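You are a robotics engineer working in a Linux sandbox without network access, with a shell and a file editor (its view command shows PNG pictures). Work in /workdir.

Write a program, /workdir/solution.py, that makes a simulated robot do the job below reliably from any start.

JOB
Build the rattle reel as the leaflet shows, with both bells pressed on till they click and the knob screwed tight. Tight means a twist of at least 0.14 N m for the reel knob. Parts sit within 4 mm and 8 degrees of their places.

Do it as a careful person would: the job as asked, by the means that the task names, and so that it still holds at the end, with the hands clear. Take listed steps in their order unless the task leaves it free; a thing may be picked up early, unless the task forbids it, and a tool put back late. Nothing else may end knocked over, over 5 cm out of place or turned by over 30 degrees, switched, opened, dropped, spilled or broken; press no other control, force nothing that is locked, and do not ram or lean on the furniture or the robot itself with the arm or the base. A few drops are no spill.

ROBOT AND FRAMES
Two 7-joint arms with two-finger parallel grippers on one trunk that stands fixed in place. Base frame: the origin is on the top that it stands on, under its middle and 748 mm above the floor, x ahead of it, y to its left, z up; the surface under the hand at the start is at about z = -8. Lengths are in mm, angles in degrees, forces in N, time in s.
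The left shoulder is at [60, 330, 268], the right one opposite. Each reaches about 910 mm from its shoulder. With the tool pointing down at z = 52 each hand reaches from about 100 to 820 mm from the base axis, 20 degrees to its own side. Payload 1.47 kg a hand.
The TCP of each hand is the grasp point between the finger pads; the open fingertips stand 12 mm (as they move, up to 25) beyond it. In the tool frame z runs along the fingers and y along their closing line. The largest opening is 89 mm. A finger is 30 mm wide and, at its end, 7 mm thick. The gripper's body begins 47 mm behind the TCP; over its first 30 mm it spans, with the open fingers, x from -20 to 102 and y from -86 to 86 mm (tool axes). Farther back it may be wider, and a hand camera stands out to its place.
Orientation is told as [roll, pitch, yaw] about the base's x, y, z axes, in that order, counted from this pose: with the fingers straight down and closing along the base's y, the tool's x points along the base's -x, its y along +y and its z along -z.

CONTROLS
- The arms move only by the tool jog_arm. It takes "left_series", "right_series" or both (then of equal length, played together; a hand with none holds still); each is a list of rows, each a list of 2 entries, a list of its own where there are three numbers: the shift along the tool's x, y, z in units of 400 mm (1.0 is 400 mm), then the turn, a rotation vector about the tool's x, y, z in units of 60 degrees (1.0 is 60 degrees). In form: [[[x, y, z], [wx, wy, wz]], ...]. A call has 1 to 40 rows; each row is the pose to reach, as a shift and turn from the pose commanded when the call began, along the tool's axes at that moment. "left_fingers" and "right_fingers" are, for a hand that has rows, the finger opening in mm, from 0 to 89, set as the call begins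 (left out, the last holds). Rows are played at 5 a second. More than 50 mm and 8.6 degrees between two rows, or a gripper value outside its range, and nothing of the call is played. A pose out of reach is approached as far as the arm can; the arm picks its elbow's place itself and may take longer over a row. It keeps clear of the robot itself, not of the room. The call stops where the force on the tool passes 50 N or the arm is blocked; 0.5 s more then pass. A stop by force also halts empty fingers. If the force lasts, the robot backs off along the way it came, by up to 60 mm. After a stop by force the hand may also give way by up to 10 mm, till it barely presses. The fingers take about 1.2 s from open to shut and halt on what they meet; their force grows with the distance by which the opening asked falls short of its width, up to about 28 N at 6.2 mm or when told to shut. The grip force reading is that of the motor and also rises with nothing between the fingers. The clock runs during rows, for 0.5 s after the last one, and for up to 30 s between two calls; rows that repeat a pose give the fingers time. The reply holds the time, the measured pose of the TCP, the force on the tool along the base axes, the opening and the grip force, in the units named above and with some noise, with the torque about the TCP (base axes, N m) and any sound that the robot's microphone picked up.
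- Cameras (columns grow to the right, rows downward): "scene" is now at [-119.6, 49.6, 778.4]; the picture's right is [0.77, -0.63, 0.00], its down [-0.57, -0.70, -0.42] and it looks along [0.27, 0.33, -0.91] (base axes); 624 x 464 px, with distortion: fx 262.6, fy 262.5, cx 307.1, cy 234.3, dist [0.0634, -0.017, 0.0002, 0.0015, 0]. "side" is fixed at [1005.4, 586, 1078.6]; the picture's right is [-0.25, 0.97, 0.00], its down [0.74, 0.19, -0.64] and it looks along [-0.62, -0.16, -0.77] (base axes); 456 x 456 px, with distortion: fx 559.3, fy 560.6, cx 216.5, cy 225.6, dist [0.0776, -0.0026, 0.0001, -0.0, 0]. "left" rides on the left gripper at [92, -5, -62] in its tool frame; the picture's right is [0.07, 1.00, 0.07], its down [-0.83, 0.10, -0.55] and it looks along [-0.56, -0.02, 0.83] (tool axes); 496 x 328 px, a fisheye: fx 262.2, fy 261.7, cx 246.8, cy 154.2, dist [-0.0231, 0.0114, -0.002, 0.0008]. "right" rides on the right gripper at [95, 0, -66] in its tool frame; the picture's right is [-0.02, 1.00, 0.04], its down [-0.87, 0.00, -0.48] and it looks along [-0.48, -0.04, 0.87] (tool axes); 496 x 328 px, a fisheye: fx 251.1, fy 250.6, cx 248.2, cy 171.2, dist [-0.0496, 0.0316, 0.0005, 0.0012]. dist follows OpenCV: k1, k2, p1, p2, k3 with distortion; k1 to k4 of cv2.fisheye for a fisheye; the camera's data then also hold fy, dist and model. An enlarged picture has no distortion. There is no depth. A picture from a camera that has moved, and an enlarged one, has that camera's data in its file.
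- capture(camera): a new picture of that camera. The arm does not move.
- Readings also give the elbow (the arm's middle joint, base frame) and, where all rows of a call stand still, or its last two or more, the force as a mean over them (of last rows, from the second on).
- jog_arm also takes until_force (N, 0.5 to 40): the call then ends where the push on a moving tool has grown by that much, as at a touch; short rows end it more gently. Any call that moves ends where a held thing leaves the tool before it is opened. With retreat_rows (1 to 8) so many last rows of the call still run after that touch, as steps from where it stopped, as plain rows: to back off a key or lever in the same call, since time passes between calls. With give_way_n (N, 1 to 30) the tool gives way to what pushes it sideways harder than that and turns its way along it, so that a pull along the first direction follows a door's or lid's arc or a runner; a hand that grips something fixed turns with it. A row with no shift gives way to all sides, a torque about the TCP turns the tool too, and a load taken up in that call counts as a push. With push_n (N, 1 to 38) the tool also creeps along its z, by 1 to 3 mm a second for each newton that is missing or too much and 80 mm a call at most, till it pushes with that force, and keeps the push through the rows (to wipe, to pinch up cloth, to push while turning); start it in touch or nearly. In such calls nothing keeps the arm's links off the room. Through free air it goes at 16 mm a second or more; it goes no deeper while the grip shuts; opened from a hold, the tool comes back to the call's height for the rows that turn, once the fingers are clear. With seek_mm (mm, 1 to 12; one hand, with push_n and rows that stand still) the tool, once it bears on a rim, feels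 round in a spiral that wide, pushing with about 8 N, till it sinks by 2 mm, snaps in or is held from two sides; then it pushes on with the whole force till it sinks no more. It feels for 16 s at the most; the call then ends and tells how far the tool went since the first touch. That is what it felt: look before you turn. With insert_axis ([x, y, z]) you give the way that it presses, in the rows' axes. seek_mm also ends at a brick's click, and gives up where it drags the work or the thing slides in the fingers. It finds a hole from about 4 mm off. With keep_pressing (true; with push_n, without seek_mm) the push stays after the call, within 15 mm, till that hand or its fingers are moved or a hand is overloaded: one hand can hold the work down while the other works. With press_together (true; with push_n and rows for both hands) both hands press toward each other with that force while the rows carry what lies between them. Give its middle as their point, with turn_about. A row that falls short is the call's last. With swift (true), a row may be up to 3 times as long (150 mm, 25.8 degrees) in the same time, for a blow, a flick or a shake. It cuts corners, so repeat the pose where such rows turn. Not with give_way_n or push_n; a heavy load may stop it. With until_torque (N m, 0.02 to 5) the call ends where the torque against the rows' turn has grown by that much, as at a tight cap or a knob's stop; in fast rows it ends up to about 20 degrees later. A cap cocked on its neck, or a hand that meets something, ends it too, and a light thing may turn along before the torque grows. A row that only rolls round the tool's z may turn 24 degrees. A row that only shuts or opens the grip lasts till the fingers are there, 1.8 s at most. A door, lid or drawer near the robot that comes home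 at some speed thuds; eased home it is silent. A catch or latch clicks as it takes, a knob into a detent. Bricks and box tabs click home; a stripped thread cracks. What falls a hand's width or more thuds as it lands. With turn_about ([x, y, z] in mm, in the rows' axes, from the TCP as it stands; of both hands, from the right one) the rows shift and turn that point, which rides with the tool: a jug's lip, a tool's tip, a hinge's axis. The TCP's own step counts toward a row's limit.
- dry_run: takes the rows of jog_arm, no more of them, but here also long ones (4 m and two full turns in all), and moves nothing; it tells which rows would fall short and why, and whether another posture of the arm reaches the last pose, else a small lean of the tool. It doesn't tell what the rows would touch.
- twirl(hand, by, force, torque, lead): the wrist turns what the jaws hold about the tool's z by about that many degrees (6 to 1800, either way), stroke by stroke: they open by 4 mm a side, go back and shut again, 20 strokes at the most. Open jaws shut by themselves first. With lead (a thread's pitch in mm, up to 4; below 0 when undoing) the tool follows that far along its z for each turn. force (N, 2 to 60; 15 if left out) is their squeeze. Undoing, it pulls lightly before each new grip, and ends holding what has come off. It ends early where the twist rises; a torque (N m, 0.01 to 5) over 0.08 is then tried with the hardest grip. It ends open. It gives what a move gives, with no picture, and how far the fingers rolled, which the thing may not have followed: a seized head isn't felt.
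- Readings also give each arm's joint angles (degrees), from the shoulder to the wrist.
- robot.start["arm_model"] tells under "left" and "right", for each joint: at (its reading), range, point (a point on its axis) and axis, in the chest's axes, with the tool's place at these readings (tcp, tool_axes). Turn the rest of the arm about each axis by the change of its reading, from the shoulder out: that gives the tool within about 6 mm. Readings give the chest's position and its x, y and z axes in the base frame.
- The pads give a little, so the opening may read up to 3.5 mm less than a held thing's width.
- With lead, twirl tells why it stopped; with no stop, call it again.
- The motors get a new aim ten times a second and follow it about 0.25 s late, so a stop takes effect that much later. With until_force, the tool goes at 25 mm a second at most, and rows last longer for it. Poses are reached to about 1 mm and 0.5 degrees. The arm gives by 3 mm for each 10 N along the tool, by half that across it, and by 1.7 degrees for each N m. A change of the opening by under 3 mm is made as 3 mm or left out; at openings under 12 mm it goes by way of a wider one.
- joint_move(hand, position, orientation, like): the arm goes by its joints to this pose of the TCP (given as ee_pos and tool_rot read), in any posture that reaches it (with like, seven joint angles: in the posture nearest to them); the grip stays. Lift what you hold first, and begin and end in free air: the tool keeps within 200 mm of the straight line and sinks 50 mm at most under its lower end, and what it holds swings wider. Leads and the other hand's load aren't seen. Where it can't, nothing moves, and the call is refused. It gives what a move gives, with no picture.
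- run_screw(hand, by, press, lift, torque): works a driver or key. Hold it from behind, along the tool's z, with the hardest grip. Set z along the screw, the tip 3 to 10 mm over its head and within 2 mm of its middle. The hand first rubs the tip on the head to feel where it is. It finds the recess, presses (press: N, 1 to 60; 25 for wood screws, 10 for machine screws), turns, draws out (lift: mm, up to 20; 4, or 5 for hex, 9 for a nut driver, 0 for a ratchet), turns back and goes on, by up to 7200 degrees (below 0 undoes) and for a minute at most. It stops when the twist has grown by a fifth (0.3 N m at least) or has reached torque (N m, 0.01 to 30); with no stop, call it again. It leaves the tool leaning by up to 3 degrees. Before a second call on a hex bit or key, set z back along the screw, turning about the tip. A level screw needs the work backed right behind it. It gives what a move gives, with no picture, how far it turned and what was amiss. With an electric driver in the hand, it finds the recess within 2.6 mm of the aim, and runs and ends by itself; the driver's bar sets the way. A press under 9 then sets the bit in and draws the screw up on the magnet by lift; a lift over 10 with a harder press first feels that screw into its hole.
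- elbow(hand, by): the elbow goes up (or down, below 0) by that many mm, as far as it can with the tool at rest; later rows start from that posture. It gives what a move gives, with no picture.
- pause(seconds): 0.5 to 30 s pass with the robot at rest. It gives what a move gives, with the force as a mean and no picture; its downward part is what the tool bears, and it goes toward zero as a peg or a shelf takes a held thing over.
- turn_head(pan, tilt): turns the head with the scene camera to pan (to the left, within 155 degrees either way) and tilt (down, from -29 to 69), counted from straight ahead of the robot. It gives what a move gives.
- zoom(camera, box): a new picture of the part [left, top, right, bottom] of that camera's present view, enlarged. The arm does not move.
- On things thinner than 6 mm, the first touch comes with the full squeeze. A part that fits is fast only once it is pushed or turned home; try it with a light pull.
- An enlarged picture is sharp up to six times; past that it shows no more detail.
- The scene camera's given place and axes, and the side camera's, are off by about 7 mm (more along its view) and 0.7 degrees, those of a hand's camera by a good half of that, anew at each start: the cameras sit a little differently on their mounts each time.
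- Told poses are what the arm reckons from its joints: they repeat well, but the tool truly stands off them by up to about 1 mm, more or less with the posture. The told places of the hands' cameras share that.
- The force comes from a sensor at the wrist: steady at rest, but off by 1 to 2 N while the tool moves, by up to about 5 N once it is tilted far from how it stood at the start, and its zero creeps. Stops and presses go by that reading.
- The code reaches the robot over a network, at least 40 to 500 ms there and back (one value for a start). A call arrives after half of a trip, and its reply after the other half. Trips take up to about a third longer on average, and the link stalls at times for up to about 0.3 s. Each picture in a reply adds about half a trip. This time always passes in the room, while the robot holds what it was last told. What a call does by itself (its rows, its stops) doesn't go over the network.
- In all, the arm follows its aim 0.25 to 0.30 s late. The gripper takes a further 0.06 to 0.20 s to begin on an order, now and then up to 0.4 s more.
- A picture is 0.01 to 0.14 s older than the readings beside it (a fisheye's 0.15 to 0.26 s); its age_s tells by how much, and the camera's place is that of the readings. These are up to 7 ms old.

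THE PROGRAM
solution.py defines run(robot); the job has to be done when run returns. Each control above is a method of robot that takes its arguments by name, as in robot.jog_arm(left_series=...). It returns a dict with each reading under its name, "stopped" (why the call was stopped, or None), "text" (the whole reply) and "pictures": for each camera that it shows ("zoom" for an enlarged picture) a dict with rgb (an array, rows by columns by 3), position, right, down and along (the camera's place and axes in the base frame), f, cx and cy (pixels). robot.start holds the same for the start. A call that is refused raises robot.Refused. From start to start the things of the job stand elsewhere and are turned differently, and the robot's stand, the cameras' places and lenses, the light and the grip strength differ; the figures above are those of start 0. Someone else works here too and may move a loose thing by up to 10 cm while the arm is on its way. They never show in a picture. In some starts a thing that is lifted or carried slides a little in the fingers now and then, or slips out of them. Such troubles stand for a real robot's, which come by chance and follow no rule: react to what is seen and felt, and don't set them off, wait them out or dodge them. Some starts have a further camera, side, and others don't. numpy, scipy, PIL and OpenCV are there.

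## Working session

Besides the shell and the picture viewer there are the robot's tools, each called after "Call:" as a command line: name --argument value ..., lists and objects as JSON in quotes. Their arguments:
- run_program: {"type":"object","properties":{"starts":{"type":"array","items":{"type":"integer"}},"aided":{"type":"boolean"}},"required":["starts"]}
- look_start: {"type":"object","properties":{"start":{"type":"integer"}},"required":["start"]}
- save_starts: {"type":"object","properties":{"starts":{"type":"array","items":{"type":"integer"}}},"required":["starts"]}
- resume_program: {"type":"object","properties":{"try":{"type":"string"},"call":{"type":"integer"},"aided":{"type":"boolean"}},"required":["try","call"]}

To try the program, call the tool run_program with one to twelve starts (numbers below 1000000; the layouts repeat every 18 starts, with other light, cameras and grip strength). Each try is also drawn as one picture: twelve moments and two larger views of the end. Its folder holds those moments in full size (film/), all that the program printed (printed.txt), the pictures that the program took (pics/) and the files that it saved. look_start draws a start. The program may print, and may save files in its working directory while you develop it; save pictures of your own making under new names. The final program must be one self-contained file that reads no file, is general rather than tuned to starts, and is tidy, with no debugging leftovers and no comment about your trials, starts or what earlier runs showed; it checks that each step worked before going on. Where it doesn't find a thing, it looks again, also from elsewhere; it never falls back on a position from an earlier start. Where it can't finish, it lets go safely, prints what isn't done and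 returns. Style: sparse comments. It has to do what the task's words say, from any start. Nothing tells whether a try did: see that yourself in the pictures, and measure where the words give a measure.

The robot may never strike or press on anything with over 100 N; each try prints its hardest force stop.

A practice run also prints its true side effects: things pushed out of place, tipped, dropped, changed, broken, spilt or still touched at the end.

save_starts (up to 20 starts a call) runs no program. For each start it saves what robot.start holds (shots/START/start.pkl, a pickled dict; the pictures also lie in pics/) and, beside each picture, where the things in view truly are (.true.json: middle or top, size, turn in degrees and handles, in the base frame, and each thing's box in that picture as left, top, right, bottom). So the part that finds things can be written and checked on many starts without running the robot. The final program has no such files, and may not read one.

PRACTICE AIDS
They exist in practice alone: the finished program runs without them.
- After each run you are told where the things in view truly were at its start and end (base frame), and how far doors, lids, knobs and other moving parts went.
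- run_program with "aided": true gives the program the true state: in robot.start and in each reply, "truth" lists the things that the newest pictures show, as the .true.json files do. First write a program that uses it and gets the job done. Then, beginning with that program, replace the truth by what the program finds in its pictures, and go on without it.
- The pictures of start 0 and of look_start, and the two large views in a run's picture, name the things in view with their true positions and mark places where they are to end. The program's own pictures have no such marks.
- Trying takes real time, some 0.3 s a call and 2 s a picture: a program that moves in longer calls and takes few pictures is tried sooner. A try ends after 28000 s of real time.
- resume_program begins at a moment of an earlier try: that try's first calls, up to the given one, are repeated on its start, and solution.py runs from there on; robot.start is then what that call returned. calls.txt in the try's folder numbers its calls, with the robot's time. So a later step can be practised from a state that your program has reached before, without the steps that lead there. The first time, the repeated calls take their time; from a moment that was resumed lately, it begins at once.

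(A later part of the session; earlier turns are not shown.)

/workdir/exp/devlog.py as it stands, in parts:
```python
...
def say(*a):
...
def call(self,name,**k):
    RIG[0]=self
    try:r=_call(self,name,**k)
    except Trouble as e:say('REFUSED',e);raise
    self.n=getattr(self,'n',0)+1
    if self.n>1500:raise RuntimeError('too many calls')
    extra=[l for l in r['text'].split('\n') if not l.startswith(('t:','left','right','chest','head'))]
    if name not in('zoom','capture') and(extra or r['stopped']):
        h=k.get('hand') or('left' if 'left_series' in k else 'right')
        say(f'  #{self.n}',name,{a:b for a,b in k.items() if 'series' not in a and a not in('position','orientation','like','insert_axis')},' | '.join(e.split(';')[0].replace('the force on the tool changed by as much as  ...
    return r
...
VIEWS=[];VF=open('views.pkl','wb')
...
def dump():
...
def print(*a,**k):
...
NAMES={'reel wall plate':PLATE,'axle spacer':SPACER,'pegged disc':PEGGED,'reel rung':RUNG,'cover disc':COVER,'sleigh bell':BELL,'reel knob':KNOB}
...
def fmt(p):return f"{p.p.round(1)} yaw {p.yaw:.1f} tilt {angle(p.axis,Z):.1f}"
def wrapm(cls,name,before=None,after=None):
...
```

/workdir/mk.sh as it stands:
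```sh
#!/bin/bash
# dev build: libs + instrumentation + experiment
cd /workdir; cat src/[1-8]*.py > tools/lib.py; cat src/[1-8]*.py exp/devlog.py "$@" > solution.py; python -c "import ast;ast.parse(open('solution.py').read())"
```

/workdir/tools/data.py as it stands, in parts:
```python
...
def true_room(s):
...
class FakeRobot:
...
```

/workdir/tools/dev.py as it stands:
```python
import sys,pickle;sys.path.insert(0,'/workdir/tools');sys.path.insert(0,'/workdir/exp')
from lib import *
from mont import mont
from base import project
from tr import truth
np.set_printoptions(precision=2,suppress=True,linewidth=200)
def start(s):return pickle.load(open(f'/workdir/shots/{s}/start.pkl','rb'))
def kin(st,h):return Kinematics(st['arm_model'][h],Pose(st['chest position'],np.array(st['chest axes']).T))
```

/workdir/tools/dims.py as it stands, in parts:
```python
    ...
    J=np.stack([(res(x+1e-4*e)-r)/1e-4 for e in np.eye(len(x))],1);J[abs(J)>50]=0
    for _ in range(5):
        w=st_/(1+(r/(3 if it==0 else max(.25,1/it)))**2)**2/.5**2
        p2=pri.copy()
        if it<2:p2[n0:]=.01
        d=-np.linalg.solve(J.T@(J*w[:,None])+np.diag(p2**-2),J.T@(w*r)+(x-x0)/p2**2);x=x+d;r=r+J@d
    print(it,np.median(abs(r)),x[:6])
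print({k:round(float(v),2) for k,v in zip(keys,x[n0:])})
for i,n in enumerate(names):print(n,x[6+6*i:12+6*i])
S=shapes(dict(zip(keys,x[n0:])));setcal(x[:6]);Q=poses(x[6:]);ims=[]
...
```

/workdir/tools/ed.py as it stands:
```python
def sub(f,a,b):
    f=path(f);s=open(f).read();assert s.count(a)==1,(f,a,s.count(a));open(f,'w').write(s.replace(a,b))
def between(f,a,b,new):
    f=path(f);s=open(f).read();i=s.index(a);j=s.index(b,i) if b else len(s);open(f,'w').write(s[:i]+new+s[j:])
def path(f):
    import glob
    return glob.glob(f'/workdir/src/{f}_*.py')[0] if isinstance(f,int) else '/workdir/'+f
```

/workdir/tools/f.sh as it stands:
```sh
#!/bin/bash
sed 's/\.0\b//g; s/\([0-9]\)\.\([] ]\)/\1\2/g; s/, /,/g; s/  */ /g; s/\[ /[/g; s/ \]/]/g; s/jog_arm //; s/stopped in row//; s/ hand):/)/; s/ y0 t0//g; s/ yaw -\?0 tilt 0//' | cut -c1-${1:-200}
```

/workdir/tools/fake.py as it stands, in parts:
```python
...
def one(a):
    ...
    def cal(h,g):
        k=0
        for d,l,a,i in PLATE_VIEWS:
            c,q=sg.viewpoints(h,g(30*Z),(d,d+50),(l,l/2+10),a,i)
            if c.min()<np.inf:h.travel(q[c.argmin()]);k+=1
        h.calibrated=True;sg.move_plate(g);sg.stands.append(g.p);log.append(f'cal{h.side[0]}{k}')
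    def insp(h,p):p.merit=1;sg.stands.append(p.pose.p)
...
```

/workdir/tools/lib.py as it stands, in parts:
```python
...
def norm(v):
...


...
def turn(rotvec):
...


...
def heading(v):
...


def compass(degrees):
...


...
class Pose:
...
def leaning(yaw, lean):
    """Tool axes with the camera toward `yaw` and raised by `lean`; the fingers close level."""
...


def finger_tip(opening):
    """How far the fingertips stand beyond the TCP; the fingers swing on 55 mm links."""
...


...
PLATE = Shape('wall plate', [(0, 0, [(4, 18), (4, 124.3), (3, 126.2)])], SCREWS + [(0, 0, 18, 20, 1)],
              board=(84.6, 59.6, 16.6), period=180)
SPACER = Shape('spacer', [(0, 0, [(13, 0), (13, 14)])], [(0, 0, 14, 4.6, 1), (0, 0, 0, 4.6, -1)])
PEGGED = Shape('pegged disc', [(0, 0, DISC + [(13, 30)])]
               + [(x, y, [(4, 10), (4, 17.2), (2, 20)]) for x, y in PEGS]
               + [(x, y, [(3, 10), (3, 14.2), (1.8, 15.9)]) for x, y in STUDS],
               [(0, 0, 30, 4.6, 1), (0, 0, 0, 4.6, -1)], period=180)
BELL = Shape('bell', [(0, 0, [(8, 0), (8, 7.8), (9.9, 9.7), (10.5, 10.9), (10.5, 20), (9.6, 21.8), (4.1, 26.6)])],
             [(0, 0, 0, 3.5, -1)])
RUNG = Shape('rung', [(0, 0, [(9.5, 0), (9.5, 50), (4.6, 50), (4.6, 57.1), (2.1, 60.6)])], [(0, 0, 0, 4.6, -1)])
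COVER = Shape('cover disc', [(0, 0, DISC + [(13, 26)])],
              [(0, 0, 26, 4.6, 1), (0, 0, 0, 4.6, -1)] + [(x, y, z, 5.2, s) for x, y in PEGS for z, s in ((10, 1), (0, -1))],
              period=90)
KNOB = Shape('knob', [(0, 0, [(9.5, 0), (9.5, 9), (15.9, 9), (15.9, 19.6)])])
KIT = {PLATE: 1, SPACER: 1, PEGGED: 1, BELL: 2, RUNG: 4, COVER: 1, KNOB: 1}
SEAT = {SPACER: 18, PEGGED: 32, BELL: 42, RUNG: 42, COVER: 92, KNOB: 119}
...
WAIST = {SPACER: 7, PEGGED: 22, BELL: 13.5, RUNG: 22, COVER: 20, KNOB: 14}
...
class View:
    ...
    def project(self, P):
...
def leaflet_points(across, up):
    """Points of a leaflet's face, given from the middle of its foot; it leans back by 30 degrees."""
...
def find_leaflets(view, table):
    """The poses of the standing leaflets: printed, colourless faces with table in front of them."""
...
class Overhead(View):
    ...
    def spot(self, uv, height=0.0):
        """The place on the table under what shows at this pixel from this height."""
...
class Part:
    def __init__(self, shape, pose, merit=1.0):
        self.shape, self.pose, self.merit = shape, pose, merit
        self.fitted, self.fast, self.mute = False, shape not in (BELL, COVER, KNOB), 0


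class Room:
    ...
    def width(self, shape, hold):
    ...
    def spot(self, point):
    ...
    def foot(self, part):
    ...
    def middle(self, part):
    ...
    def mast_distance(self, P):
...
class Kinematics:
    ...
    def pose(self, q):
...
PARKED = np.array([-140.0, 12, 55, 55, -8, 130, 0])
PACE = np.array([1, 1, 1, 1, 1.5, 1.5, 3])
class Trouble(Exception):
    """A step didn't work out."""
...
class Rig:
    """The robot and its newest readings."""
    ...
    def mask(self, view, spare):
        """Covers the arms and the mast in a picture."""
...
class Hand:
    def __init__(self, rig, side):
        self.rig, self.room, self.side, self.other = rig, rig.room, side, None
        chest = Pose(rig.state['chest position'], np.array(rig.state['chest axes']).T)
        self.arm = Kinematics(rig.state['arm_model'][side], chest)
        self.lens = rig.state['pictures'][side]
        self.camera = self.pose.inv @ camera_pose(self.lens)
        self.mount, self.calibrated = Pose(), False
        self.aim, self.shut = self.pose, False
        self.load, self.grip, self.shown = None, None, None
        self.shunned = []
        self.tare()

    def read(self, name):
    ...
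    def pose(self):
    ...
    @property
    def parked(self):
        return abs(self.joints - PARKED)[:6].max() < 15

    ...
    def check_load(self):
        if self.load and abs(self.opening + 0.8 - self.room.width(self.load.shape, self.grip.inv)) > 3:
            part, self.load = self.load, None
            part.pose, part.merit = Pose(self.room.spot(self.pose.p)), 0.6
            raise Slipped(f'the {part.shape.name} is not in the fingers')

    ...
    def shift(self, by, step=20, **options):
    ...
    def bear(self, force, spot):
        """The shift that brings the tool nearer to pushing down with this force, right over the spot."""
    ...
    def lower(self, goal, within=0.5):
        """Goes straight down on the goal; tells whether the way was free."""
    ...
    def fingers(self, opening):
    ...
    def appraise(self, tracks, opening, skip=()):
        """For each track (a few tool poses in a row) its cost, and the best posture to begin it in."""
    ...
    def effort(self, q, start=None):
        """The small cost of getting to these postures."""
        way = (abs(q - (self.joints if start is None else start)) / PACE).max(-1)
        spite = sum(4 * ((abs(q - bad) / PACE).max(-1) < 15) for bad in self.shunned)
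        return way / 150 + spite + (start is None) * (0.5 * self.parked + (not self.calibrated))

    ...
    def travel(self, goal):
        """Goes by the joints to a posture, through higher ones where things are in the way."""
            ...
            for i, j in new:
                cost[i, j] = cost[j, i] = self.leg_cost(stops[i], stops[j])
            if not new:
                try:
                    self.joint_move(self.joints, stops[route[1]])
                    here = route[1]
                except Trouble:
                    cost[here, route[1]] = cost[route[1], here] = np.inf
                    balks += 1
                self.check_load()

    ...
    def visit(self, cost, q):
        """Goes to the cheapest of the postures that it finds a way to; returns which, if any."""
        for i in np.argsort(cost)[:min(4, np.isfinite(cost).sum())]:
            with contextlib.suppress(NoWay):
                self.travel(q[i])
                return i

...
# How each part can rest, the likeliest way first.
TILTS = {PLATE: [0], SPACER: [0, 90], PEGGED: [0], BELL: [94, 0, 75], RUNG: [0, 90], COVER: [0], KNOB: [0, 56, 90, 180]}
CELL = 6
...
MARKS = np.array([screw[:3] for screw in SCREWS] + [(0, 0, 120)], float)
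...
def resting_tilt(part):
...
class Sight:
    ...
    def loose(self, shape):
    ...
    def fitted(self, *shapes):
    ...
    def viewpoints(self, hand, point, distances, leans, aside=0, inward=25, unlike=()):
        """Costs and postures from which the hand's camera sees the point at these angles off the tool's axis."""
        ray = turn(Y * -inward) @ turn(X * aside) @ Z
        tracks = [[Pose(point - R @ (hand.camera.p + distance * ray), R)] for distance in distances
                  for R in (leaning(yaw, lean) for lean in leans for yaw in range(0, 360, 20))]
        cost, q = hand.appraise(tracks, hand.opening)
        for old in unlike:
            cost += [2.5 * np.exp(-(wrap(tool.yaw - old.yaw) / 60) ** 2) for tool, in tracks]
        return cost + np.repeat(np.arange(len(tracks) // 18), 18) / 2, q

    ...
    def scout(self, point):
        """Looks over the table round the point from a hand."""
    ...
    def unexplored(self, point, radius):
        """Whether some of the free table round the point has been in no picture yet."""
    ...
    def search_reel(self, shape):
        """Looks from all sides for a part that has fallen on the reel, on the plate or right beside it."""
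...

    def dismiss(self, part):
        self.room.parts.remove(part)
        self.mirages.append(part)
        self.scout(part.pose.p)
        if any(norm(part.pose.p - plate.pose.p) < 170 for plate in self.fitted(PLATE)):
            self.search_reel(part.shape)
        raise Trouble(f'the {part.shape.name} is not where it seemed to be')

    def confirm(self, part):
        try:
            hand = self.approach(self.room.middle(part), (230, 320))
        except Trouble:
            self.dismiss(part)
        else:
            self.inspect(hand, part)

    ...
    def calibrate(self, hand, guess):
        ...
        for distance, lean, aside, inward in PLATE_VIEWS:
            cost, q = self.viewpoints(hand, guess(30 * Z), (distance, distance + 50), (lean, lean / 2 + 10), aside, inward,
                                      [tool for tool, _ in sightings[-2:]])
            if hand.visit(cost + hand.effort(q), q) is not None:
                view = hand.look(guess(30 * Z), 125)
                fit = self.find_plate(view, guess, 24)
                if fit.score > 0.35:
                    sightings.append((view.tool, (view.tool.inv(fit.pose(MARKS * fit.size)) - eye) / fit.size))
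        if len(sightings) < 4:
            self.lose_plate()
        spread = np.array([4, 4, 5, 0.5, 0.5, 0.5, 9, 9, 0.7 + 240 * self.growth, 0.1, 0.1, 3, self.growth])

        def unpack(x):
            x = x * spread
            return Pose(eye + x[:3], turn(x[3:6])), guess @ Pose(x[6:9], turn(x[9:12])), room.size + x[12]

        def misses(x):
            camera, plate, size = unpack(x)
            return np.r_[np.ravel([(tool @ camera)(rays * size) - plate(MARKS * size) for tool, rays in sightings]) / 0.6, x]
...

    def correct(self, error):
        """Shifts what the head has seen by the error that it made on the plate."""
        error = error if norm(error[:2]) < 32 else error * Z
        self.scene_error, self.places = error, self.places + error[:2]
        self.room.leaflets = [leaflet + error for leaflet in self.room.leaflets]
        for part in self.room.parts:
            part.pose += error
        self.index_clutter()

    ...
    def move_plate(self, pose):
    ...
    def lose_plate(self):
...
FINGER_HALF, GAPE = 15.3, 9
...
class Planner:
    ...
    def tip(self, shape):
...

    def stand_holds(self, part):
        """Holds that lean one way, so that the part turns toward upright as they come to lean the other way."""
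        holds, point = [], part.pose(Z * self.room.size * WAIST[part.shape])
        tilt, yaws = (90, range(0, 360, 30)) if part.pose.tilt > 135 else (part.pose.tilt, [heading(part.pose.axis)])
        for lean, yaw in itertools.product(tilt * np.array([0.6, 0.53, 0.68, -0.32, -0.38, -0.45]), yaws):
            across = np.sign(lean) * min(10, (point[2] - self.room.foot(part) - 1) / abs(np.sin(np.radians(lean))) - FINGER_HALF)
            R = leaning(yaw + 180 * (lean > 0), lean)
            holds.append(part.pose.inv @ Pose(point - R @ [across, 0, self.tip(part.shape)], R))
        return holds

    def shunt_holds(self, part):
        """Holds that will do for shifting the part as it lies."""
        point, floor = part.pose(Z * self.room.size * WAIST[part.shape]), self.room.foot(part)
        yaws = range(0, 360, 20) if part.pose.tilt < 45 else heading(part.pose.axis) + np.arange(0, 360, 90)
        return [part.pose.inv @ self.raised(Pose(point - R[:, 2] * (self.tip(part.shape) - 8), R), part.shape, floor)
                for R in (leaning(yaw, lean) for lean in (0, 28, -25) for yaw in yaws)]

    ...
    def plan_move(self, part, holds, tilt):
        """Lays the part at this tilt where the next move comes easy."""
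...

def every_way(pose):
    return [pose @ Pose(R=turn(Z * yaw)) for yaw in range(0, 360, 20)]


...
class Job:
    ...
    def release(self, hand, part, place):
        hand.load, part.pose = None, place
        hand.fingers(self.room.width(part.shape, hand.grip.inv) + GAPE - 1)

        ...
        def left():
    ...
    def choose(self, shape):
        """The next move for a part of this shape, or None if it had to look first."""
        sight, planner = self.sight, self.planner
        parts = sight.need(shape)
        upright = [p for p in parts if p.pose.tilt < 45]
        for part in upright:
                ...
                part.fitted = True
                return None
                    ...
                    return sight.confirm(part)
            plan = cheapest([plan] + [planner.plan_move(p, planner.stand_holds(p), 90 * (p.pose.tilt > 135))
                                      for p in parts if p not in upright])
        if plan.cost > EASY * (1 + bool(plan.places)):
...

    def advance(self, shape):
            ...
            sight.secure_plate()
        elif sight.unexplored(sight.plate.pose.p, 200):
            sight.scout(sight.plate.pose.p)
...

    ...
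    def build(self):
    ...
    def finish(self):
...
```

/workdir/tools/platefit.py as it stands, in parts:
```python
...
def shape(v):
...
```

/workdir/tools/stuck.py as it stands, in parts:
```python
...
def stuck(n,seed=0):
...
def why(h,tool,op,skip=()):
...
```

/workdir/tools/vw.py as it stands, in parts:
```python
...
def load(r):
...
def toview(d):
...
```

```bash
cd /workdir && sed -n '71,80p;94,102p' runs/017_start52/calls.txt | cut -c1-250; echo; sed -n '318,332p' runs/017_start49/calls.txt | cut -c1-250; sed -n '/^\[6[6-9][0-9]\]/p' runs/017_start49/out.txt | tools/f.sh 120
```

```text
71 145.0 s jog_arm
72 146.4 s jog_arm
73 146.5 s zoom
74 149.1 s jog_arm
75 150.1 s joint_move
76 151.3 s joint_move
77 152.7 s joint_move
78 152.8 s zoom
79 154.8 s jog_arm
80 159.1 s jog_arm
94 182.5 s jog_arm
95 183.5 s joint_move
96 184.5 s joint_move
97 188.3 s joint_move
98 190.7 s joint_move
99 190.7 s zoom
100 191.9 s zoom
101 194.6 s jog_arm
102 195.6 s jog_arm

318 672.2 s joint_move
319 672.6 s zoom
320 679.5 s joint_move
321 679.9 s zoom
322 682.5 s joint_move
323 684.3 s joint_move
324 686.4 s joint_move
325 688.8 s joint_move
326 690.9 s joint_move
327 692.6 s joint_move
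328 699.1 s joint_move
329 701.1 s joint_move
330 703.1 s jog_arm
331 703.5 s zoom
332 705.6 s jog_arm
[680] calib left [3.02 -3.02 -7.98] [0.04 0.5 0.02] size 0.9528 table 0.62 [290.7 -2.5 -0.1] yaw 89.9 tilt 0 scene err [
[680] PICK rung fit left cost 4.6 lean 0 [82 21 0 107 -0 52 37] call 321
[680] REFUSED joint_move was refused: it found no way there; nothing moved
[682] REFUSED joint_move was refused: it found no way there; nothing moved
[684] REFUSED joint_move was refused: it found no way there; nothing moved
[686] REFUSED joint_move was refused: it found no way there; nothing moved
[686] >>> Setback: no free way for the arm call 324
[686] PICK rung fit left cost 4.5 lean 0 [82 21 0 107 -0 52 -128] call 324
[689] REFUSED joint_move was refused: it found no way there; nothing moved
[691] REFUSED joint_move was refused: it found no way there; nothing moved
[693] REFUSED joint_move was refused: it found no way there; nothing moved
[693] >>> Setback: no free way for the arm call 327
[693] PICK rung fit left cost 4.7 lean 0 [82 21 0 107 -0 52 97] call 327
```

```bash
cd /workdir && python - <<'E'
import sys;sys.path.insert(0,'tools')
from ed import *
sub('exp/devlog.py',"say('REFUSED',e);raise","say('REFUSED',str(e)[-50:],*([np.round(self.state[k['hand']+'_joint angles']),np.round(k['like']),np.round(self.state[k['hand']+'_ee_pos']),np.round(k['position'])] if 'like' in k else []));raise")
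E
cat > exp/refuse.py <<'E'
def run(robot):
    job=Job(robot);rig=job.rig;RIG[0]=rig;rig.n=0
    h=rig.hands[0];print(h.joints,h.pose.p,h.other.joints)
    for g in([82,21,0,107,0,52,37],[82,21,0,107,0,52,-128],[82,21,0,107,0,52,97]):
        try:h.travel(np.array(g,float));say('ok',h.joints)
        except Trouble as e:say(e,h.joints)
    print(open('out.txt').read())
E
./mk.sh exp/refuse.py
```

```text
(no output)
```

Call:
resume_program --try "017_start49" --call 321

```text
start 49: the program crashed; ended at 680 s after 0 calls; force stops 0; side effects: none; picture: runs/018_start49/film.png
truly, at the start (base frame, mm): reel wall plate middle [292.0, -4.0, 60.0], turned -90.0 degrees; axle spacer middle [149.0, -7.0, 6.0], turned 44.0 degrees; pegged disc middle [87.0, 188.0, 14.0], turned -174.0 degrees; reel rung middle [304.0, -270.0, 29.0], turned -86.0 degrees; reel rung middle [70.0, -101.0, 29.0], turned 163.0 degrees; reel rung middle [260.0, -165.0, 29.0], turned -53.0 degrees; reel rung middle [134.0, -212.0, 29.0], turned 109.0 degrees; cover disc middle [395.0, 220.0, 12.0], turned 44.0 degrees; sleigh bell middle [200.0, -110.0, 10.0], turned -60.0 degrees; sleigh bell middle [328.0, -111.0, 10.0], turned -171.0 degrees; reel knob middle [388.0, -67.0, 9.0], turned 16.0 degrees; reel leaflet middle [561.0, -93.0, 138.0], turned -77.0 degrees; decoy wing middle [365.0, -454.0, 12.0], turned -81.0 degrees; decoy wing middle [253.0, -436.0, 12.0], turned -63.0 degrees; decoy back middle [475.0, -513.0, 24.0], turned -64.0 degrees
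truly, at the end (base frame, mm): reel wall plate middle [291.0, -3.0, 60.0], turned -90.0 degrees; axle spacer middle [292.0, -3.0, 24.0], turned 58.0 degrees; pegged disc middle [292.0, -3.0, 44.0], turned -93.0 degrees; reel rung middle [254.0, -1.0, 68.0], turned 60.0 degrees; reel rung middle [294.0, 35.0, 68.0], turned -167.0 degrees; reel rung middle [290.0, -41.0, 68.0], turned -55.0 degrees; reel rung middle [134.0, -212.0, 29.0], turned 109.0 degrees; cover disc middle [395.0, 220.0, 12.0], turned 44.0 degrees; sleigh bell middle [313.0, -27.0, 53.0], turned -64.0 degrees; sleigh bell middle [270.0, 20.0, 52.0], turned -56.0 degrees; reel knob middle [388.0, -67.0, 9.0], turned 16.0 degrees; reel leaflet middle [561.0, -93.0, 138.0], turned -77.0 degrees
Traceback (most recent call last):
  File "solution.py", line 1956, in run
    job=Job(robot);rig=job.rig;RIG[0]=rig;rig.n=0
  File "solution.py", line 1539, in __init__
    self.rig = Rig(robot)
               ~~~^^^^^^^
  File "solution.py", line 735, in __init__
    self.hands = left, right = Hand(self, 'left'), Hand(self, 'right')
                               ~~~~^^^^^^^^^^^^^^
  File "solution.py", line 777, in __init__
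    self.lens = rig.state['pictures'][side]
                ~~~~~~~~~~~~~~~~~~~~~^^^^^^
KeyError: 'left'
```

```bash
cd /workdir && cat >> exp/devlog.py <<'E'
def shim(robot):
    if 'left' not in robot.start.get('pictures',{}) or 'right' not in robot.start['pictures']:
        R=[robot.capture(camera=c) for c in('left','right','scene')]
        robot.start['pictures']={c:r['pictures'][c] for c,r in zip(('left','right','scene'),R)}
        robot.start['truth']=R[2].get('truth')
E
sed -i 's/    job=Job(robot);rig/    shim(robot);job=Job(robot);rig/' exp/refuse.py; ./mk.sh exp/refuse.py
```

```text
(no output)
```

Call:
resume_program --try "017_start49" --call 321

```text
start 49: the program ran to its end; ended at 702 s after 18 calls; force stops 0; side effects: none; picture: runs/019_start49/film.png
truly, at the start (base frame, mm): reel wall plate middle [292.0, -4.0, 60.0], turned -90.0 degrees; axle spacer middle [149.0, -7.0, 6.0], turned 44.0 degrees; pegged disc middle [87.0, 188.0, 14.0], turned -174.0 degrees; reel rung middle [304.0, -270.0, 29.0], turned -86.0 degrees; reel rung middle [70.0, -101.0, 29.0], turned 163.0 degrees; reel rung middle [260.0, -165.0, 29.0], turned -53.0 degrees; reel rung middle [134.0, -212.0, 29.0], turned 109.0 degrees; cover disc middle [395.0, 220.0, 12.0], turned 44.0 degrees; sleigh bell middle [200.0, -110.0, 10.0], turned -60.0 degrees; sleigh bell middle [328.0, -111.0, 10.0], turned -171.0 degrees; reel knob middle [388.0, -67.0, 9.0], turned 16.0 degrees; reel leaflet middle [561.0, -93.0, 138.0], turned -77.0 degrees; decoy wing middle [365.0, -454.0, 12.0], turned -81.0 degrees; decoy wing middle [253.0, -436.0, 12.0], turned -63.0 degrees; decoy back middle [475.0, -513.0, 24.0], turned -64.0 degrees
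truly, at the end (base frame, mm): reel wall plate middle [291.0, -3.0, 60.0], turned -90.0 degrees; pegged disc middle [292.0, -3.0, 44.0], turned -93.0 degrees; reel rung middle [254.0, -1.0, 68.0], turned 60.0 degrees; reel rung middle [294.0, 35.0, 68.0], turned -167.0 degrees; reel rung middle [290.0, -41.0, 68.0], turned -55.0 degrees; reel rung middle [134.0, -212.0, 29.0], turned 109.0 degrees; cover disc middle [395.0, 220.0, 12.0], turned 44.0 degrees; sleigh bell middle [313.0, -27.0, 53.0], turned -64.0 degrees; sleigh bell middle [270.0, 20.0, 52.0], turned -56.0 degrees; reel knob middle [388.0, -67.0, 9.0], turned 16.0 degrees; decoy wing middle [253.0, -436.0, 12.0], turned -63.0 degrees; decoy wing middle [365.0, -454.0, 12.0], turned -81.0 degrees; reel leaflet middle [561.0, -93.0, 138.0], turned -77.0 degrees
[  93.5  -38.1  -27.9  146.6  -28.8   57.5 -137.6] [249.6  24.3 250. ] [-135.1   10.7   47.5   55.2   -5.9  129.8  134.5]
[680] >>> [  93.5  -38.1  -27.9  146.6  -28.8   57.5 -137.6] [249.6  24.3 250. ] [-135.1   10.7   47.5   55.2   -5.9  129.8  134.5] call 0
[680] REFUSED  was refused: it found no way there; nothing moved [  94.  -38.  -28.  147.  -29.   58. -138.] [ 82.  21.   0. 107.   0.  52.  37.] [250.  24. 250.] [ 136. -212.  126.]
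[684] REFUSED  was refused: it found no way there; nothing moved [  93.  -39.  -24.  138.  -25.   67. -140.] [ 82.  21.   0. 107.   0.  52.  37.] [249.  24. 310.] [ 136. -212.  126.]
[685] REFUSED  was refused: it found no way there; nothing moved [  93.  -37.  -21.  126.  -22.   77. -143.] [ 82.  21.   0. 107.   0.  52.  37.] [250.  24. 380.] [ 136. -212.  126.]
[688] REFUSED  was refused: it found no way there; nothing moved [  93.  -29.  -19.  100.  -18.   94. -147.] [ 82.  21.   0. 107.   0.  52.  37.] [249.  24. 501.] [ 136. -212.  126.]
[688] no free way for the arm [  93.4  -28.9  -18.7  100.3  -17.9   94.4 -147.2]
[689] REFUSED  was refused: it found no way there; nothing moved [  90.  -21.  -17.   83.  -15.  104. -151.] [  82.   21.    0.  107.    0.   52. -128.] [249.  25. 561.] [ 136. -212.  126.]
[692] REFUSED  was refused: it found no way there; nothing moved [  82.  -25.   -0.  115.   -0.   90. -128.] [  82.   21.    0.  107.    0.   52. -128.] [107.  -9. 386.] [ 136. -212.  126.]
[693] REFUSED  was refused: it found no way there; nothing moved [  85.  -25.    0.  115.    0.   90. -135.] [  82.   21.    0.  107.    0.   52. -128.] [ 85. -12. 387.] [ 136. -212.  126.]
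[693] no free way for the arm [  85.1  -24.8    0.5  114.7    0.2   90.2 -134.8]
[701] ok [ 80.4  21.1   1.8 106.8  -0.7  52.2  97.5]
```

```bash
cd /workdir && cat > /tmp/t2.py <<'E'
import sys;sys.path.insert(0,'/workdir/tools')
from vw import *
from data import *
import glob
ims=[]
for r in sorted(glob.glob('/workdir/runs/01[67]_*')):
    f=open(r+'/views.pkl','rb');d=pickle.load(f);d['rgb']=cv2.imdecode(d['rgb'],1);d['open']=cv2.imdecode(d['open'],0)>0
    v=toview(d);v.open[3:-3,3:-3]=1
    n=int(r.split('start')[1])%18
    rig=Rig(FakeRobot(start(n)))
    for h in rig.hands:rig.state[h.side+'_joint angles']=PARKED
    rig.mask(v,22)
    L=find_leaflets(v,-5);T=true_room(n)
    print(r[-7:],[(l.p[:2].round(),round(l.yaw)) for l in L],'true',[(l.p[:2].round(),round(l.yaw)) for l in T.leaflets])
    if n==17:
        im=np.uint8(v.rgb*(.6+.4*v.open[...,None]))[:,:,::-1].copy()
        for l in L:cv2.polylines(im,[np.int32(v.project(l(leaflet_points([-210,210],[0,297]))))[[0,1,3,2]]],True,(0,0,255),2)
        cv2.imwrite('/tmp/a.png',im)
E
python /tmp/t2.py | sed 's/array//g'
```

```text
start36 [(([481., 370.]), -86), (([ 523., -302.]), -86)] true [(([486., 368.]), -85)]
start38 [(([ 517., -115.]), -87), (([ 514., -717.]), -92)] true [(([ 535., -140.]), -87)]
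start40 [(([444., -17.]), -88), (([ 483., -637.]), -86)] true [(([428., -30.]), -86)]
start41 [(([488.,  85.]), -92)] true [(([480.,  98.]), -91)]
start37 [(([502., -81.]), -89), (([ 479., -633.]), -90)] true [(([503., -86.]), -88)]
start39 [(([491.,  63.]), -93), (([ 467., -575.]), -91)] true [(([502.,  65.]), -91)]
start42 [(([ 527., -104.]), -99), (([ 452., -756.]), -92)] true [(([ 510., -105.]), -98)]
start45 [(([508., 222.]), -95), (([ 419., -427.]), -103)] true [(([504., 225.]), -97)]
start49 [(([ 583., -730.]), -89), (([ 466., -105.]), -81)] true [(([ 463., -116.]), -77)]
start51 [(([498., -87.]), -91), (([ 440., -654.]), -88)] true [(([491., -78.]), -91)]
start52 [(([531., -85.]), -87), (([ 633., -762.]), -85)] true [(([519., -76.]), -87)]
start53 [(([416., 237.]), 7), (([957., 205.]), 12)] true [(([412., 250.]), 7)]
```

View /tmp/a.png

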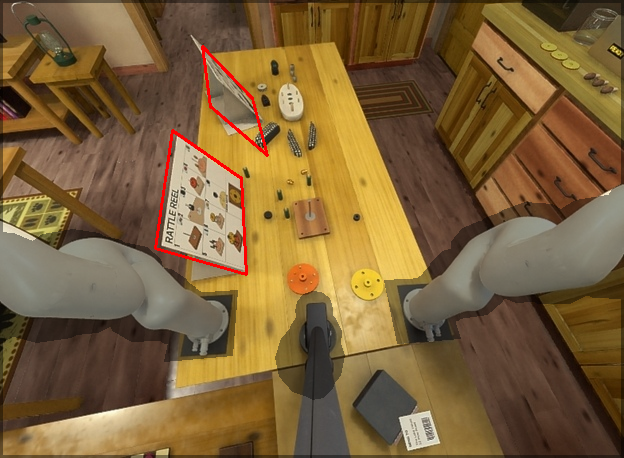

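```bash
cd /workdir && f(){ awk -v a=$2 -v b=$3 '{t=substr($1,2)+0} t>=a&&t<=b' runs/$1/out.txt | grep -v "POSTURE\|reel v" | sed 's/ prior.* \(CHANGED \)\?now/ \1/' | tools/f.sh 150; echo; }; f 017_start45 565 600; f 017_start51 330 392; f 017_start52 222 275; grep "inspect.*bell" runs/017_start51/out.txt | head -2 | tools/f.sh 150
```

```text
[570] inspect v 77 cover disc [247.7 424.9 -7.5] yaw 28.9 tilt 0 moved [0.5 0.4] co0.72 ERR[-0.3 -0.1 0.2] y-0 t0
[570] PICK cover disc lay left cost 8.4 lean -25 [-25 -17 0 155 -2 67 -4] call 335
[578] inspect v 78 cover disc [247.2 424.7 -7.5] yaw 28.9 tilt 0 moved [-0.5 -0.2] co0.72 ERR[-0.8 -0.3 0.2] y-0 t0
[586] load v 79 cove shift [1.6 0.4 -1.7] turn [0.1 0.2 -0.1] 0.73 24.8 ERR[-0.8 0.1 0.2] y-0 t0
[588] #344 {}  5 (left) the held thing left the tool [253.2,426.5,107] F [-0.9,0.6,-0.7] T [-0.1,-0.04,0.04]
[588] >>> Setback: the cover disc is not in the fingers call 344
[593] inspect v 80 cover disc [246.5 424.5 -7.5] yaw 30.6 tilt 0 moved [-6.7 -2] co0.73 ERR[-0.5 0.5 0.2] y-0 t0
[593] PICK cover disc lay left cost 8.4 lean -25 [-25 -17 0 155 -2 67 -4] call 347

[344] #165 {'until_force': 4}  9 (right) touch [222.4,13.4,82.5] F [-0.2,-0.2,0.9] T [0.04,0,0]
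[352] #173 {} heard: snap [222.1,14.1,80.1] F [1,0.3,25.3] T [-0.05,-0.05,0.02]
[355] press True [222.3 14 80.9] F [0.2 -0.3 2.9] T [-0.02 -0.02 0] call 174
[358] seated v 41 bell 0.64 dz -0.2 ERR[0.3 -0.8 -0.2]
[362] PICK bell lay right cost 17.9 lean 0 [62 14 -0 123 0 43 -82] call 179
[377] inspect v 42 bell [281.8 107.8 4.1] yaw 144 tilt 94 moved [0.3 -0.2] be0.83 ERR[0 -0.6 0.2] y180 t94
[377] >>> Setback: the bell lies otherwise than it seemed call 182
[377] PICK bell lay right cost 18.2 lean -25 [70 19 2 115 -29 57 -53] call 182

[222] inspect v 30 bell [449.4 26.7 6.2] yaw 87.1 tilt 94 moved [4.7 4.2] be0.76 ERR[1.8 0.4 0.3] y179 t94
[226] inspect v 31 bell [347.4 -282 6.2] yaw 18.3 tilt 94 moved [8.2 -0.4] be0.75 ERR[0.8 0.1 0.3] y-180 t94
[226] PICK bell lay right cost 12.2 lean -42 [34 12 -3 133 78 35 57] call 119
[240] inspect v 32 bell [448.2 25.5 6.2] yaw 87.4 tilt 94 moved [-1.2 -1.3] be0.81 ERR[0.6 -0.8 0.3] y179 t94
[249] load v 33 bell shift [-1.6 -0.2 2.1] turn [-0 -0 -0.5] 0.70 18.4 ERR[1.1 -0.9 -1.4] y173 t94
[251] #129 {}  5 (right) the held thing left the tool [447.4,-3,99.5] F [-0.4,-0.8,-1] T [0.2,-0.02,-0.03]
[251] >>> Setback: the bell is not in the fingers call 129
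[255] inspect v 34 bell [451.6 27.7 6.2] yaw 85.9 tilt 94 moved [3.3 18.5] be0.77 ERR[2.7 -0.5 0.3] y179 t94
[255] PICK bell lay right cost 11.9 lean -42 [35 12 -2 133 79 34 58] call 132
[267] inspect v 35 bell [449.1 27.9 6.2] yaw 86.4 tilt 94 moved [-2.3 0.2] be0.81 ERR[0.4 -0.4 0.3] y179 t94

[185] inspect v 27 bell [281.5 108.1 4.1] yaw 144.1 tilt 94 moved [-0.1 0.1] be0.74 ERR[-0.3 -0.4 0.2] y-180 t94
[189] inspect v 28 bell [161.7 -190.6 4.1] yaw -115.9 tilt 94 moved [1.1 -0.6] be0.76 ERR[0.2 -0.2 0.2] y-180 t94
```

```bash
cd /workdir && python - <<'E'
import sys;sys.path.insert(0,'tools')
from ed import *
sub(45,"self.fitted, self.fast, self.mute = False, shape not in (BELL, COVER, KNOB), 0","self.fitted, self.fallen, self.fast, self.mute = False, False, shape not in (BELL, COVER, KNOB), 0")
sub(60,"part.pose, part.merit = Pose(self.room.spot(self.pose.p)), 0.6","part.pose, part.fallen = Pose(self.room.spot((self.pose @ self.grip).p)), True")
sub(60,"        self.shunned = []\n","        self.shunned, self.reluctance = [], 0\n")
sub(60,"(0.5 * self.parked + (not self.calibrated))","(0.5 * self.parked + (not self.calibrated) * (1 + self.reluctance))")
sub(60,"""                    balks += 1
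""","""                    balks += 1 + (route[1] == 1)
""")
between(60,"        for i in np.argsort(cost)[:min(4","    def park",'''        for _ in range(5):
            if cost[best := cost.argmin()] < np.inf:
                with contextlib.suppress(NoWay):
                    self.travel(q[best])
                    return best
                cost = np.where((abs(q - q[best]) / PACE).max(1) < 12, np.inf, cost)

''')
sub(70,"BELL: [94, 0, 75]","BELL: [94, 0, 75, 138]")
sub(70,"""        for old in unlike:
""","""        sight_lines = np.linspace(point, [tool(hand.camera.p) for tool, in tracks], 24)
        cost += np.clip(15 - self.room.mast_distance(sight_lines), 0, 15).sum(0) / 10
        for old in unlike:
""")
between(70,"    def dismiss(self","    def confirm",'''    def seek(self, part):
        """Gives up the part's supposed place and looks all round it."""
        self.room.parts.remove(part)
        self.scout(part.pose.p)
        if any(norm(part.pose.p - plate.pose.p) < 170 for plate in self.fitted(PLATE)):
            self.search_reel(part.shape)

    def dismiss(self, part):
        self.mirages.append(part)
        self.seek(part)
        raise Trouble(f'the {part.shape.name} is not where it seemed to be')

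''')
between(70,"        if len(sightings) < 4:\n            self.lose_plate()\n        spread","    def correct",'''        hand.reluctance += 10
        camera, plate, size = self.adjust(eye, guess, sightings)
        if self.growth:
            camera, plate, size = self.adjust(eye, guess, sightings, self.feel(hand, plate(Z * PLATE.height * size)))
            self.correct(plate.p - self.plate.pose.p)
            room.table, room.size, self.growth = plate.p[2], size, 0.0
        self.stands.append(plate.p)
        hand.mount, hand.calibrated = camera @ Pose(-eye), True
        self.move_plate(plate)

    def adjust(self, eye, guess, sightings, top=None):
        """The camera's pose, the plate's and the size that agree best with the sightings and the felt top of the axle."""
        spread = np.array([4, 4, 5, 0.5, 0.5, 0.5, 9, 9, 0.5 + 240 * self.growth, 0.1, 0.1, 3, self.growth])

        def unpack(x):
            x = x * spread
            plate, size = guess @ Pose(x[6:9], turn(x[9:12])), self.room.size + x[12]
            if top is not None:
                plate.p[2] = top - PLATE.height * size
            return Pose(eye + x[:3], turn(x[3:6])), plate, size

        def misses(x):
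            camera, plate, size = unpack(x)
            return np.r_[np.ravel([(tool @ camera)(rays * size) - plate(MARKS * size) for tool, rays in sightings]) / 0.6, x]

        rough = least_squares(misses, np.zeros(13), loss='soft_l1', f_scale=2)
        solution = least_squares(misses, rough.x, loss='cauchy', f_scale=3)
        if (abs(solution.fun[:-13]).reshape(-1, MARKS.size).max(1) < 5).sum() < 4:
            self.lose_plate()
        return unpack(solution.x)

    def feel(self, hand, top):
        """The height of the axle's top, by a light touch with the shut fingers."""
        tools = [Pose(top + Z * finger_tip(0), leaning(yaw, 0)) for yaw in range(0, 360, 20)]
        cost, q = hand.appraise([[tool + 40 * Z, tool] for tool in tools], 0, [self.plate])
        if (which := hand.visit(cost + hand.effort(q), q)) is None:
            return None
        hand.fingers(0)
        if hand.lower(tools[which] + 8 * Z) and not hand.shift(-15 * Z, 1, until_force=3):
            for _ in range(4):
                hand.shift(hand.bear(5, top))
        felt = hand.pose.p[2] - finger_tip(0) if hand.push > 2 else None
        hand.shift(40 * Z)
        hand.fingers(50)
        return felt

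''')
between(80,"    def stand_holds","    def shunt_holds",'''    def stand_holds(self, part):
        """Holds that lean one way, so that the part turns toward upright as they come to lean the other way."""
        holds, tilt = [], part.pose.tilt
        point = part.pose(Z * self.room.size * (WAIST[part.shape] + (2 if next_tilt(part) else -3)))
        height = point[2] - self.room.foot(part) - 1
        leans = (tilt - next_tilt(part)) * np.array([0.6, 0.53, 0.68, -0.32, -0.38, -0.45])
        for lean, yaw in itertools.product(leans, range(0, 360, 30) if tilt > 170 else [heading(part.pose.axis)]):
            cos, sin, _ = compass(abs(lean))
            across = min(4, height / sin - FINGER_HALF)
            depth = min(6, (height - (FINGER_HALF + across) * sin) / cos)
            R = leaning(yaw + 180 * (lean > 0), lean)
            holds.append(part.pose.inv @ Pose(point - R @ [np.sign(lean) * across, 0, self.tip(part.shape) - depth], R))
        return holds

''')
sub(80,"""        yaws = range(0, 360, 20) if part.pose.tilt < 45 else heading(part.pose.axis) + np.arange(0, 360, 90)
""","""        yaws = heading(part.pose.axis) + np.arange(0, 360, {0: 20, 180: 20, 90: 90, 94: 90}.get(resting_tilt(part), 180))
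""")
sub(80,"""def every_way(pose):""","""def next_tilt(part):
    \"\"\"A part on its head goes onto its side before it is stood up.\"\"\"
    return min(TILTS[part.shape], key=lambda tilt: abs(tilt - 90)) * (part.pose.tilt > 115)


def every_way(pose):""")
sub(80,"""planner.plan_move(p, planner.stand_holds(p), 90 * (p.pose.tilt > 135))
                                      for p in parts if p not in upright])""","""planner.plan_move(p, planner.stand_holds(p), next_tilt(p)) for p in parts if p not in upright])""")
sub(80,"hand.load, part.pose = None, place","hand.load, part.pose, part.fallen = None, place, False")
sub(80,"""        elif sight.unexplored(sight.plate.pose.p, 200):""","""        elif fallen := [part for part in self.room.parts if part.fallen]:
            sight.seek(fallen[0])
        elif sight.unexplored(sight.plate.pose.p, 200):""")
E
cat >> exp/devlog.py <<'E'
wrapm(Sight,'feel',after=lambda s,r,h,t:say('feel',t,r))
wrapm(Sight,'adjust',after=lambda s,r,*a:say('adjust',r[1].p,'%.4f'%r[2]))
wrapm(Sight,'seek',before=lambda s,p:say('seek',p.shape.name,fmt(p.pose)),after=lambda s,r,p:say('sought',[(s.room.middle(q).round(),round(q.pose.tilt),round(float(q.merit),2)) for q in s.loose(p.shape)],'TRUE',[(t['centre'],t['tilt']) for t in VIEWS[-1].truth or[] if NAMES.get(t['name']) is p.shape]))
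wrapm(Sight,'search_reel',after=lambda s,r,p:say('search_reel v',len(VIEWS)-1))
def drops(plan,seed):
    """dev only: lets the k-th carried part of each shape fall somewhere on its way"""
    rng=np.random.default_rng(seed);f=Hand.joint_move;left=dict(plan)
    def g(h,a,q):
        sh=h.load and h.load.shape
        if sh in left:
            left[sh]-=1
            if left[sh]<0:
                del left[sh];f(h,a,a+rng.uniform(.15,1)*(q-a));say('DROP',sh.name,fmt(h.pose@h.grip),'call',h.rig.n)
                for o in(h.opening+12,0):h.rig.call('jog_arm',**{h.side+'_series':[[[0,0,0],[0,0,0]]],h.side+'_fingers':o})
                return
        f(h,a,q)
    Hand.joint_move=g
E
cat > exp/drop.py <<'E'
def run(robot):
    import traceback
    seed=int(abs(robot.start['pictures']['left']['f'])*1000)
    drops({SPACER:0,PEGGED:0,BELL:seed%4,RUNG:seed//4%4,COVER:0,KNOB:0},seed)
    job=Job(robot)
    try:job.build();job.finish()
    except Exception:say(traceback.format_exc());print('CRASH')
    say('END cpu',time.process_time(),'calls',job.rig.n);dump()
E
./mk.sh exp/drop.py; timeout 570 python tools/fake.py '[17,1,5,16]' '[0,1]' | cut -c1-400
```

```text
17 0 29s FAIL calr6 spR38:3 peR38:4 !Setback: no free way for the arm TIMEOUT
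1 0 31s OK calr6 spR38:4 peR38:3 call6 be~L-30:16 beL0:4 +beL be~L0:20 be~L50:13 beL0:4 +beL ruL0:2 ruL0:2 ruL0:3 ruL0:3 coR0:3 knR0:1 +knR
16 0 23s OK calr6 spR38:4 peR38:4 be~R-42:12 beR0:4 +beR be~R-30:21 beR0:4 +beR ruR0:3 ruR0:3 ruR0:3 ruR0:5 coR0:2 knR0:1 +knR
17 1 23s FAIL calr6 spR38:3 peR38:4 be~R-30:10 beR0:4 +beR be~R-30:11 beR0:4 +beR ruR0:2 ruR0:3 ruR0:3 !Setback: no free way for the arm TIMEOUT
5 0 56s OK call6 spL38:3 peL38:4 be~L0:13 be~L-30:9 beL0:3 +beL be~L0:15 be~L-36:10 beL0:4 +beL ruL0:2 ruL0:2 ruL0:3 ruL0:4 co~L-25:8 coL0:2 knL0:4 +knL
1 1 20s OK call6 spL38:3 peL38:3 be~L-30:18 beL0:3 +beL be~L-25:10 beL0:4 +beL ruL0:2 ruL0:2 ruL0:6 ru~L-29:14 ruL0:2 calr6 coR0:2 knR0:1 +knR
16 1 21s OK calr6 spR38:4 peR38:5 beR0:5 +beR be~R-30:13 beR0:4 +beR ruR0:3 ruR0:3 call6 ruL0:3 ru~L-29:11 ruL0:3 coR0:4 knR0:2 +knR
5 1 69s FAIL call6 spL38:3 peL38:4 be~L-30:10 beL0:4 +beL calr6 be~R-30:10 beR0:4 +beR ruL0:4 ruL0:5 ru~L-29:8 ruL0:2 !Setback: no hand gets at the rung TIMEOUT
```

```bash
cd /workdir && python - <<'E'
import sys;sys.path.insert(0,'tools')
from ed import *
sub('tools/fake.py',"""            if c.min()<np.inf:h.travel(q[c.argmin()]);k+=1
""","""            if h.visit(c,q) is not None:k+=1
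        h.reluctance+=10
        if k<4:raise Trouble('calib')
""")
E
cat tools/stuck.py; timeout 570 python tools/fake.py '[17]' '[0,1]' | cut -c1-400; python tools/stuck.py 5 1 2>&1 | tail -30 | cut -c1-200
```

```text
import sys;sys.path.insert(0,'/workdir/tools')
from fake import *
def stuck(n,seed=0):
    sim=Sim(n);job=Job(sim);sim.rig=job.rig;sg=job.sight;room=job.room;T=true_room(n)
    room.leaflets=T.leaflets;room.size=T.size;room.table=T.table;sg.cells[:]=0
    for t in truth(n):
        if t['name'].startswith('decoy'):sg.cells[norm(sg.places-t['centre'][:2])<45]=1
    sg.index_clutter()
    for name,p,R,f in pickle.load(open(f'/tmp/stuck{n}_{seed}.pkl','rb')):
        q=Part([s for s in KIT if s.name==name][0],Pose(p,R));q.fitted=f;room.parts.append(q);sg.stands.append(p)
    return job
def why(h,tool,op,skip=()):
    out=[]
    seeds=h.arm.facing(heading(tool(-200*Z)-h.arm.shoulder))+ELBOWS
    q,ok=h.arm.solve([tool]*len(seeds),seeds)
    for a,o in zip(q,ok):
        if not o:out.append('IK');continue
        tb=gripper_balls(op);(P,),r=h.arm.balls(a[None],tb);names=['mast','feet']+['leaf']*len(h.room.leaflets)+[p.shape.name for p in h.room.parts if p not in skip]+['clutter']
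        least=np.where(r>39,8,r/8);hit=[f'{n}@{(d-r-least)[5:].argmin()+5}:{(d-r-least)[5:].min():.0f}' for n,d in zip(names,h.room.distances(P,skip)) if (d-r-least)[5:].min()<0]
        if (P[5:,2]-r[5:]-(least*(r>5))[5:]<h.room.table).any():hit.append('table')
        c=h.crowding(a[None],tb,skip)[0];out.append(','.join(hit) or('self/other' if c==np.inf else'%.1f+%.1f'%(3*c,h.strain(a[None])[0])))
    return out
17 1 31s OK calr6 spR38:3 peR38:4 be~R-30:10 beR0:4 +beR be~R-30:11 beR0:4 +beR ruR0:2 ruR0:3 ruR0:3 !Setback: calib ru~R28:8 ruR0:2 coR0:3 knR0:1 +knR
17 0 79s OK calr6 spR38:3 peR38:4 !Setback: calib be~R0:16 be~R-30:9 beR0:4 +beR be~R-25:14 be~R-30:9 beR0:4 +beR ruR0:2 ruR0:3 ruR0:4 ru~R28:10 ruR0:2 co~R-25:7 coR0:2 knR0:1 +knR
```

```bash
cd /workdir && cat > /tmp/t3.py <<'E'
import sys;sys.path.insert(0,'/workdir/tools')
from stuck import *
job=stuck(int(sys.argv[1]),int(sys.argv[2]));sg=job.sight;pl=job.planner
for p in job.room.parts:
    if not p.fitted or p.shape is PLATE:print(p.shape.name,job.room.middle(p).round(),round(p.pose.tilt),round(heading(p.pose.axis)),end='; ')
print()
sh=[s for s in SEAT if len(sg.fitted(s))<KIT[s]][0]
for p in sg.loose(sh)[:1]:
  for h in job.rig.hands:
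    H=pl.shunt_holds(p)
    for hold in H[::max(1,len(H)//12)]:
        t=p.pose@hold;print(h.side,round(t.yaw),round(np.degrees(np.arcsin(t.R[2,0]))),why(h,t,job.room.width(sh,hold)+GAPE)[0],why(h,t+75*Z,job.room.width(sh,hold)+GAPE)[0],end=' | ')
    print()
E
python /tmp/t3.py 5 1
```

```text
cover disc [126. 164.  11.] 0 0; knob [114.  18.   8.] 0 0; rung [391.  54.   7.] 90 162; wall plate [330.  62.  15.] 0 0; 
left 162 0 pegged disc@113:-1,rung@149:-4,wall plate@46:-9 0.0+1.1 | left -108 0 pegged disc@53:-6,rung@67:-0,rung@36:-4,wall plate@26:-9 0.5+0.0 | left -18 0 pegged disc@30:-1,wall plate@89:-9 0.0+0.0 | left 72 0 pegged disc@119:-6,rung@138:-0,rung@99:-4,wall plate@109:-9 0.5+0.0 | left 162 28 wall plate@41:-6 0.0+2.3 | left -108 28 pegged disc@55:-8,rung@61:-18,rung@36:-1,wall plate@26:-10 0.3+0.2 | left -18 28 pegged disc@57:-7,rung@81:-4,rung@139:-23,wall plate@77:-24,bell@67:-7 1.1+1.9 | left 72 28 pegged disc@118:-8,rung@126:-5,rung@99:-1,wall plate@89:-10,bell@120:-7 0.4+0.1 | left 162 -25 pegged disc@122:-6,rung@149:-12,rung@76:-18,wall plate@140:-19,bell@138:-5 0.9+1.4 | left -108 -25 pegged disc@52:-8,rung@63:-1,rung@36:-2,wall plate@46:-10,bell@59:-6 0.5+0.1 | left -18 -25 leaf@149:-27,wall plate@94:-7 1.0+0.0 | left 72 -25 pegged disc@115:-8,rung@124:-16,rung@99:-2,wall plate@109:-10 0.3+0.1 | 
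right 162 0 pegged disc@113:-1,rung@149:-4,wall plate@46:-9 0.0+0.0 | right -108 0 pegged disc@56:-6,rung@67:-0,rung@36:-4,wall plate@46:-9 0.5+0.8 | right -18 0 pegged disc@30:-1,wall plate@89:-9 0.0+0.0 | right 72 0 pegged disc@116:-6,rung@138:-0,rung@99:-4,wall plate@89:-9 0.5+0.0 | right 162 28 wall plate@41:-6 0.0+0.1 | right -108 28 pegged disc@55:-8,rung@61:-18,rung@36:-1,wall plate@26:-10 0.3+1.8 | right -18 28 pegged disc@57:-7,rung@81:-4,rung@139:-23,wall plate@77:-24,bell@67:-7 1.1+0.2 | right 72 28 pegged disc@118:-8,rung@126:-5,rung@99:-1,wall plate@89:-10,bell@120:-7 0.4+1.2 | right 162 -25 pegged disc@122:-6,rung@149:-12,rung@76:-18,wall plate@140:-19,bell@138:-5 0.9+0.1 | right -108 -25 pegged disc@52:-8,rung@63:-1,rung@36:-2,wall plate@46:-10,bell@59:-6 0.5+0.8 | right -18 -25 leaf@149:-27,wall plate@94:-7 1.0+0.0 | right 72 -25 pegged disc@115:-8,rung@124:-16,rung@99:-2,wall plate@109:-10 0.3+0.0 | 
```

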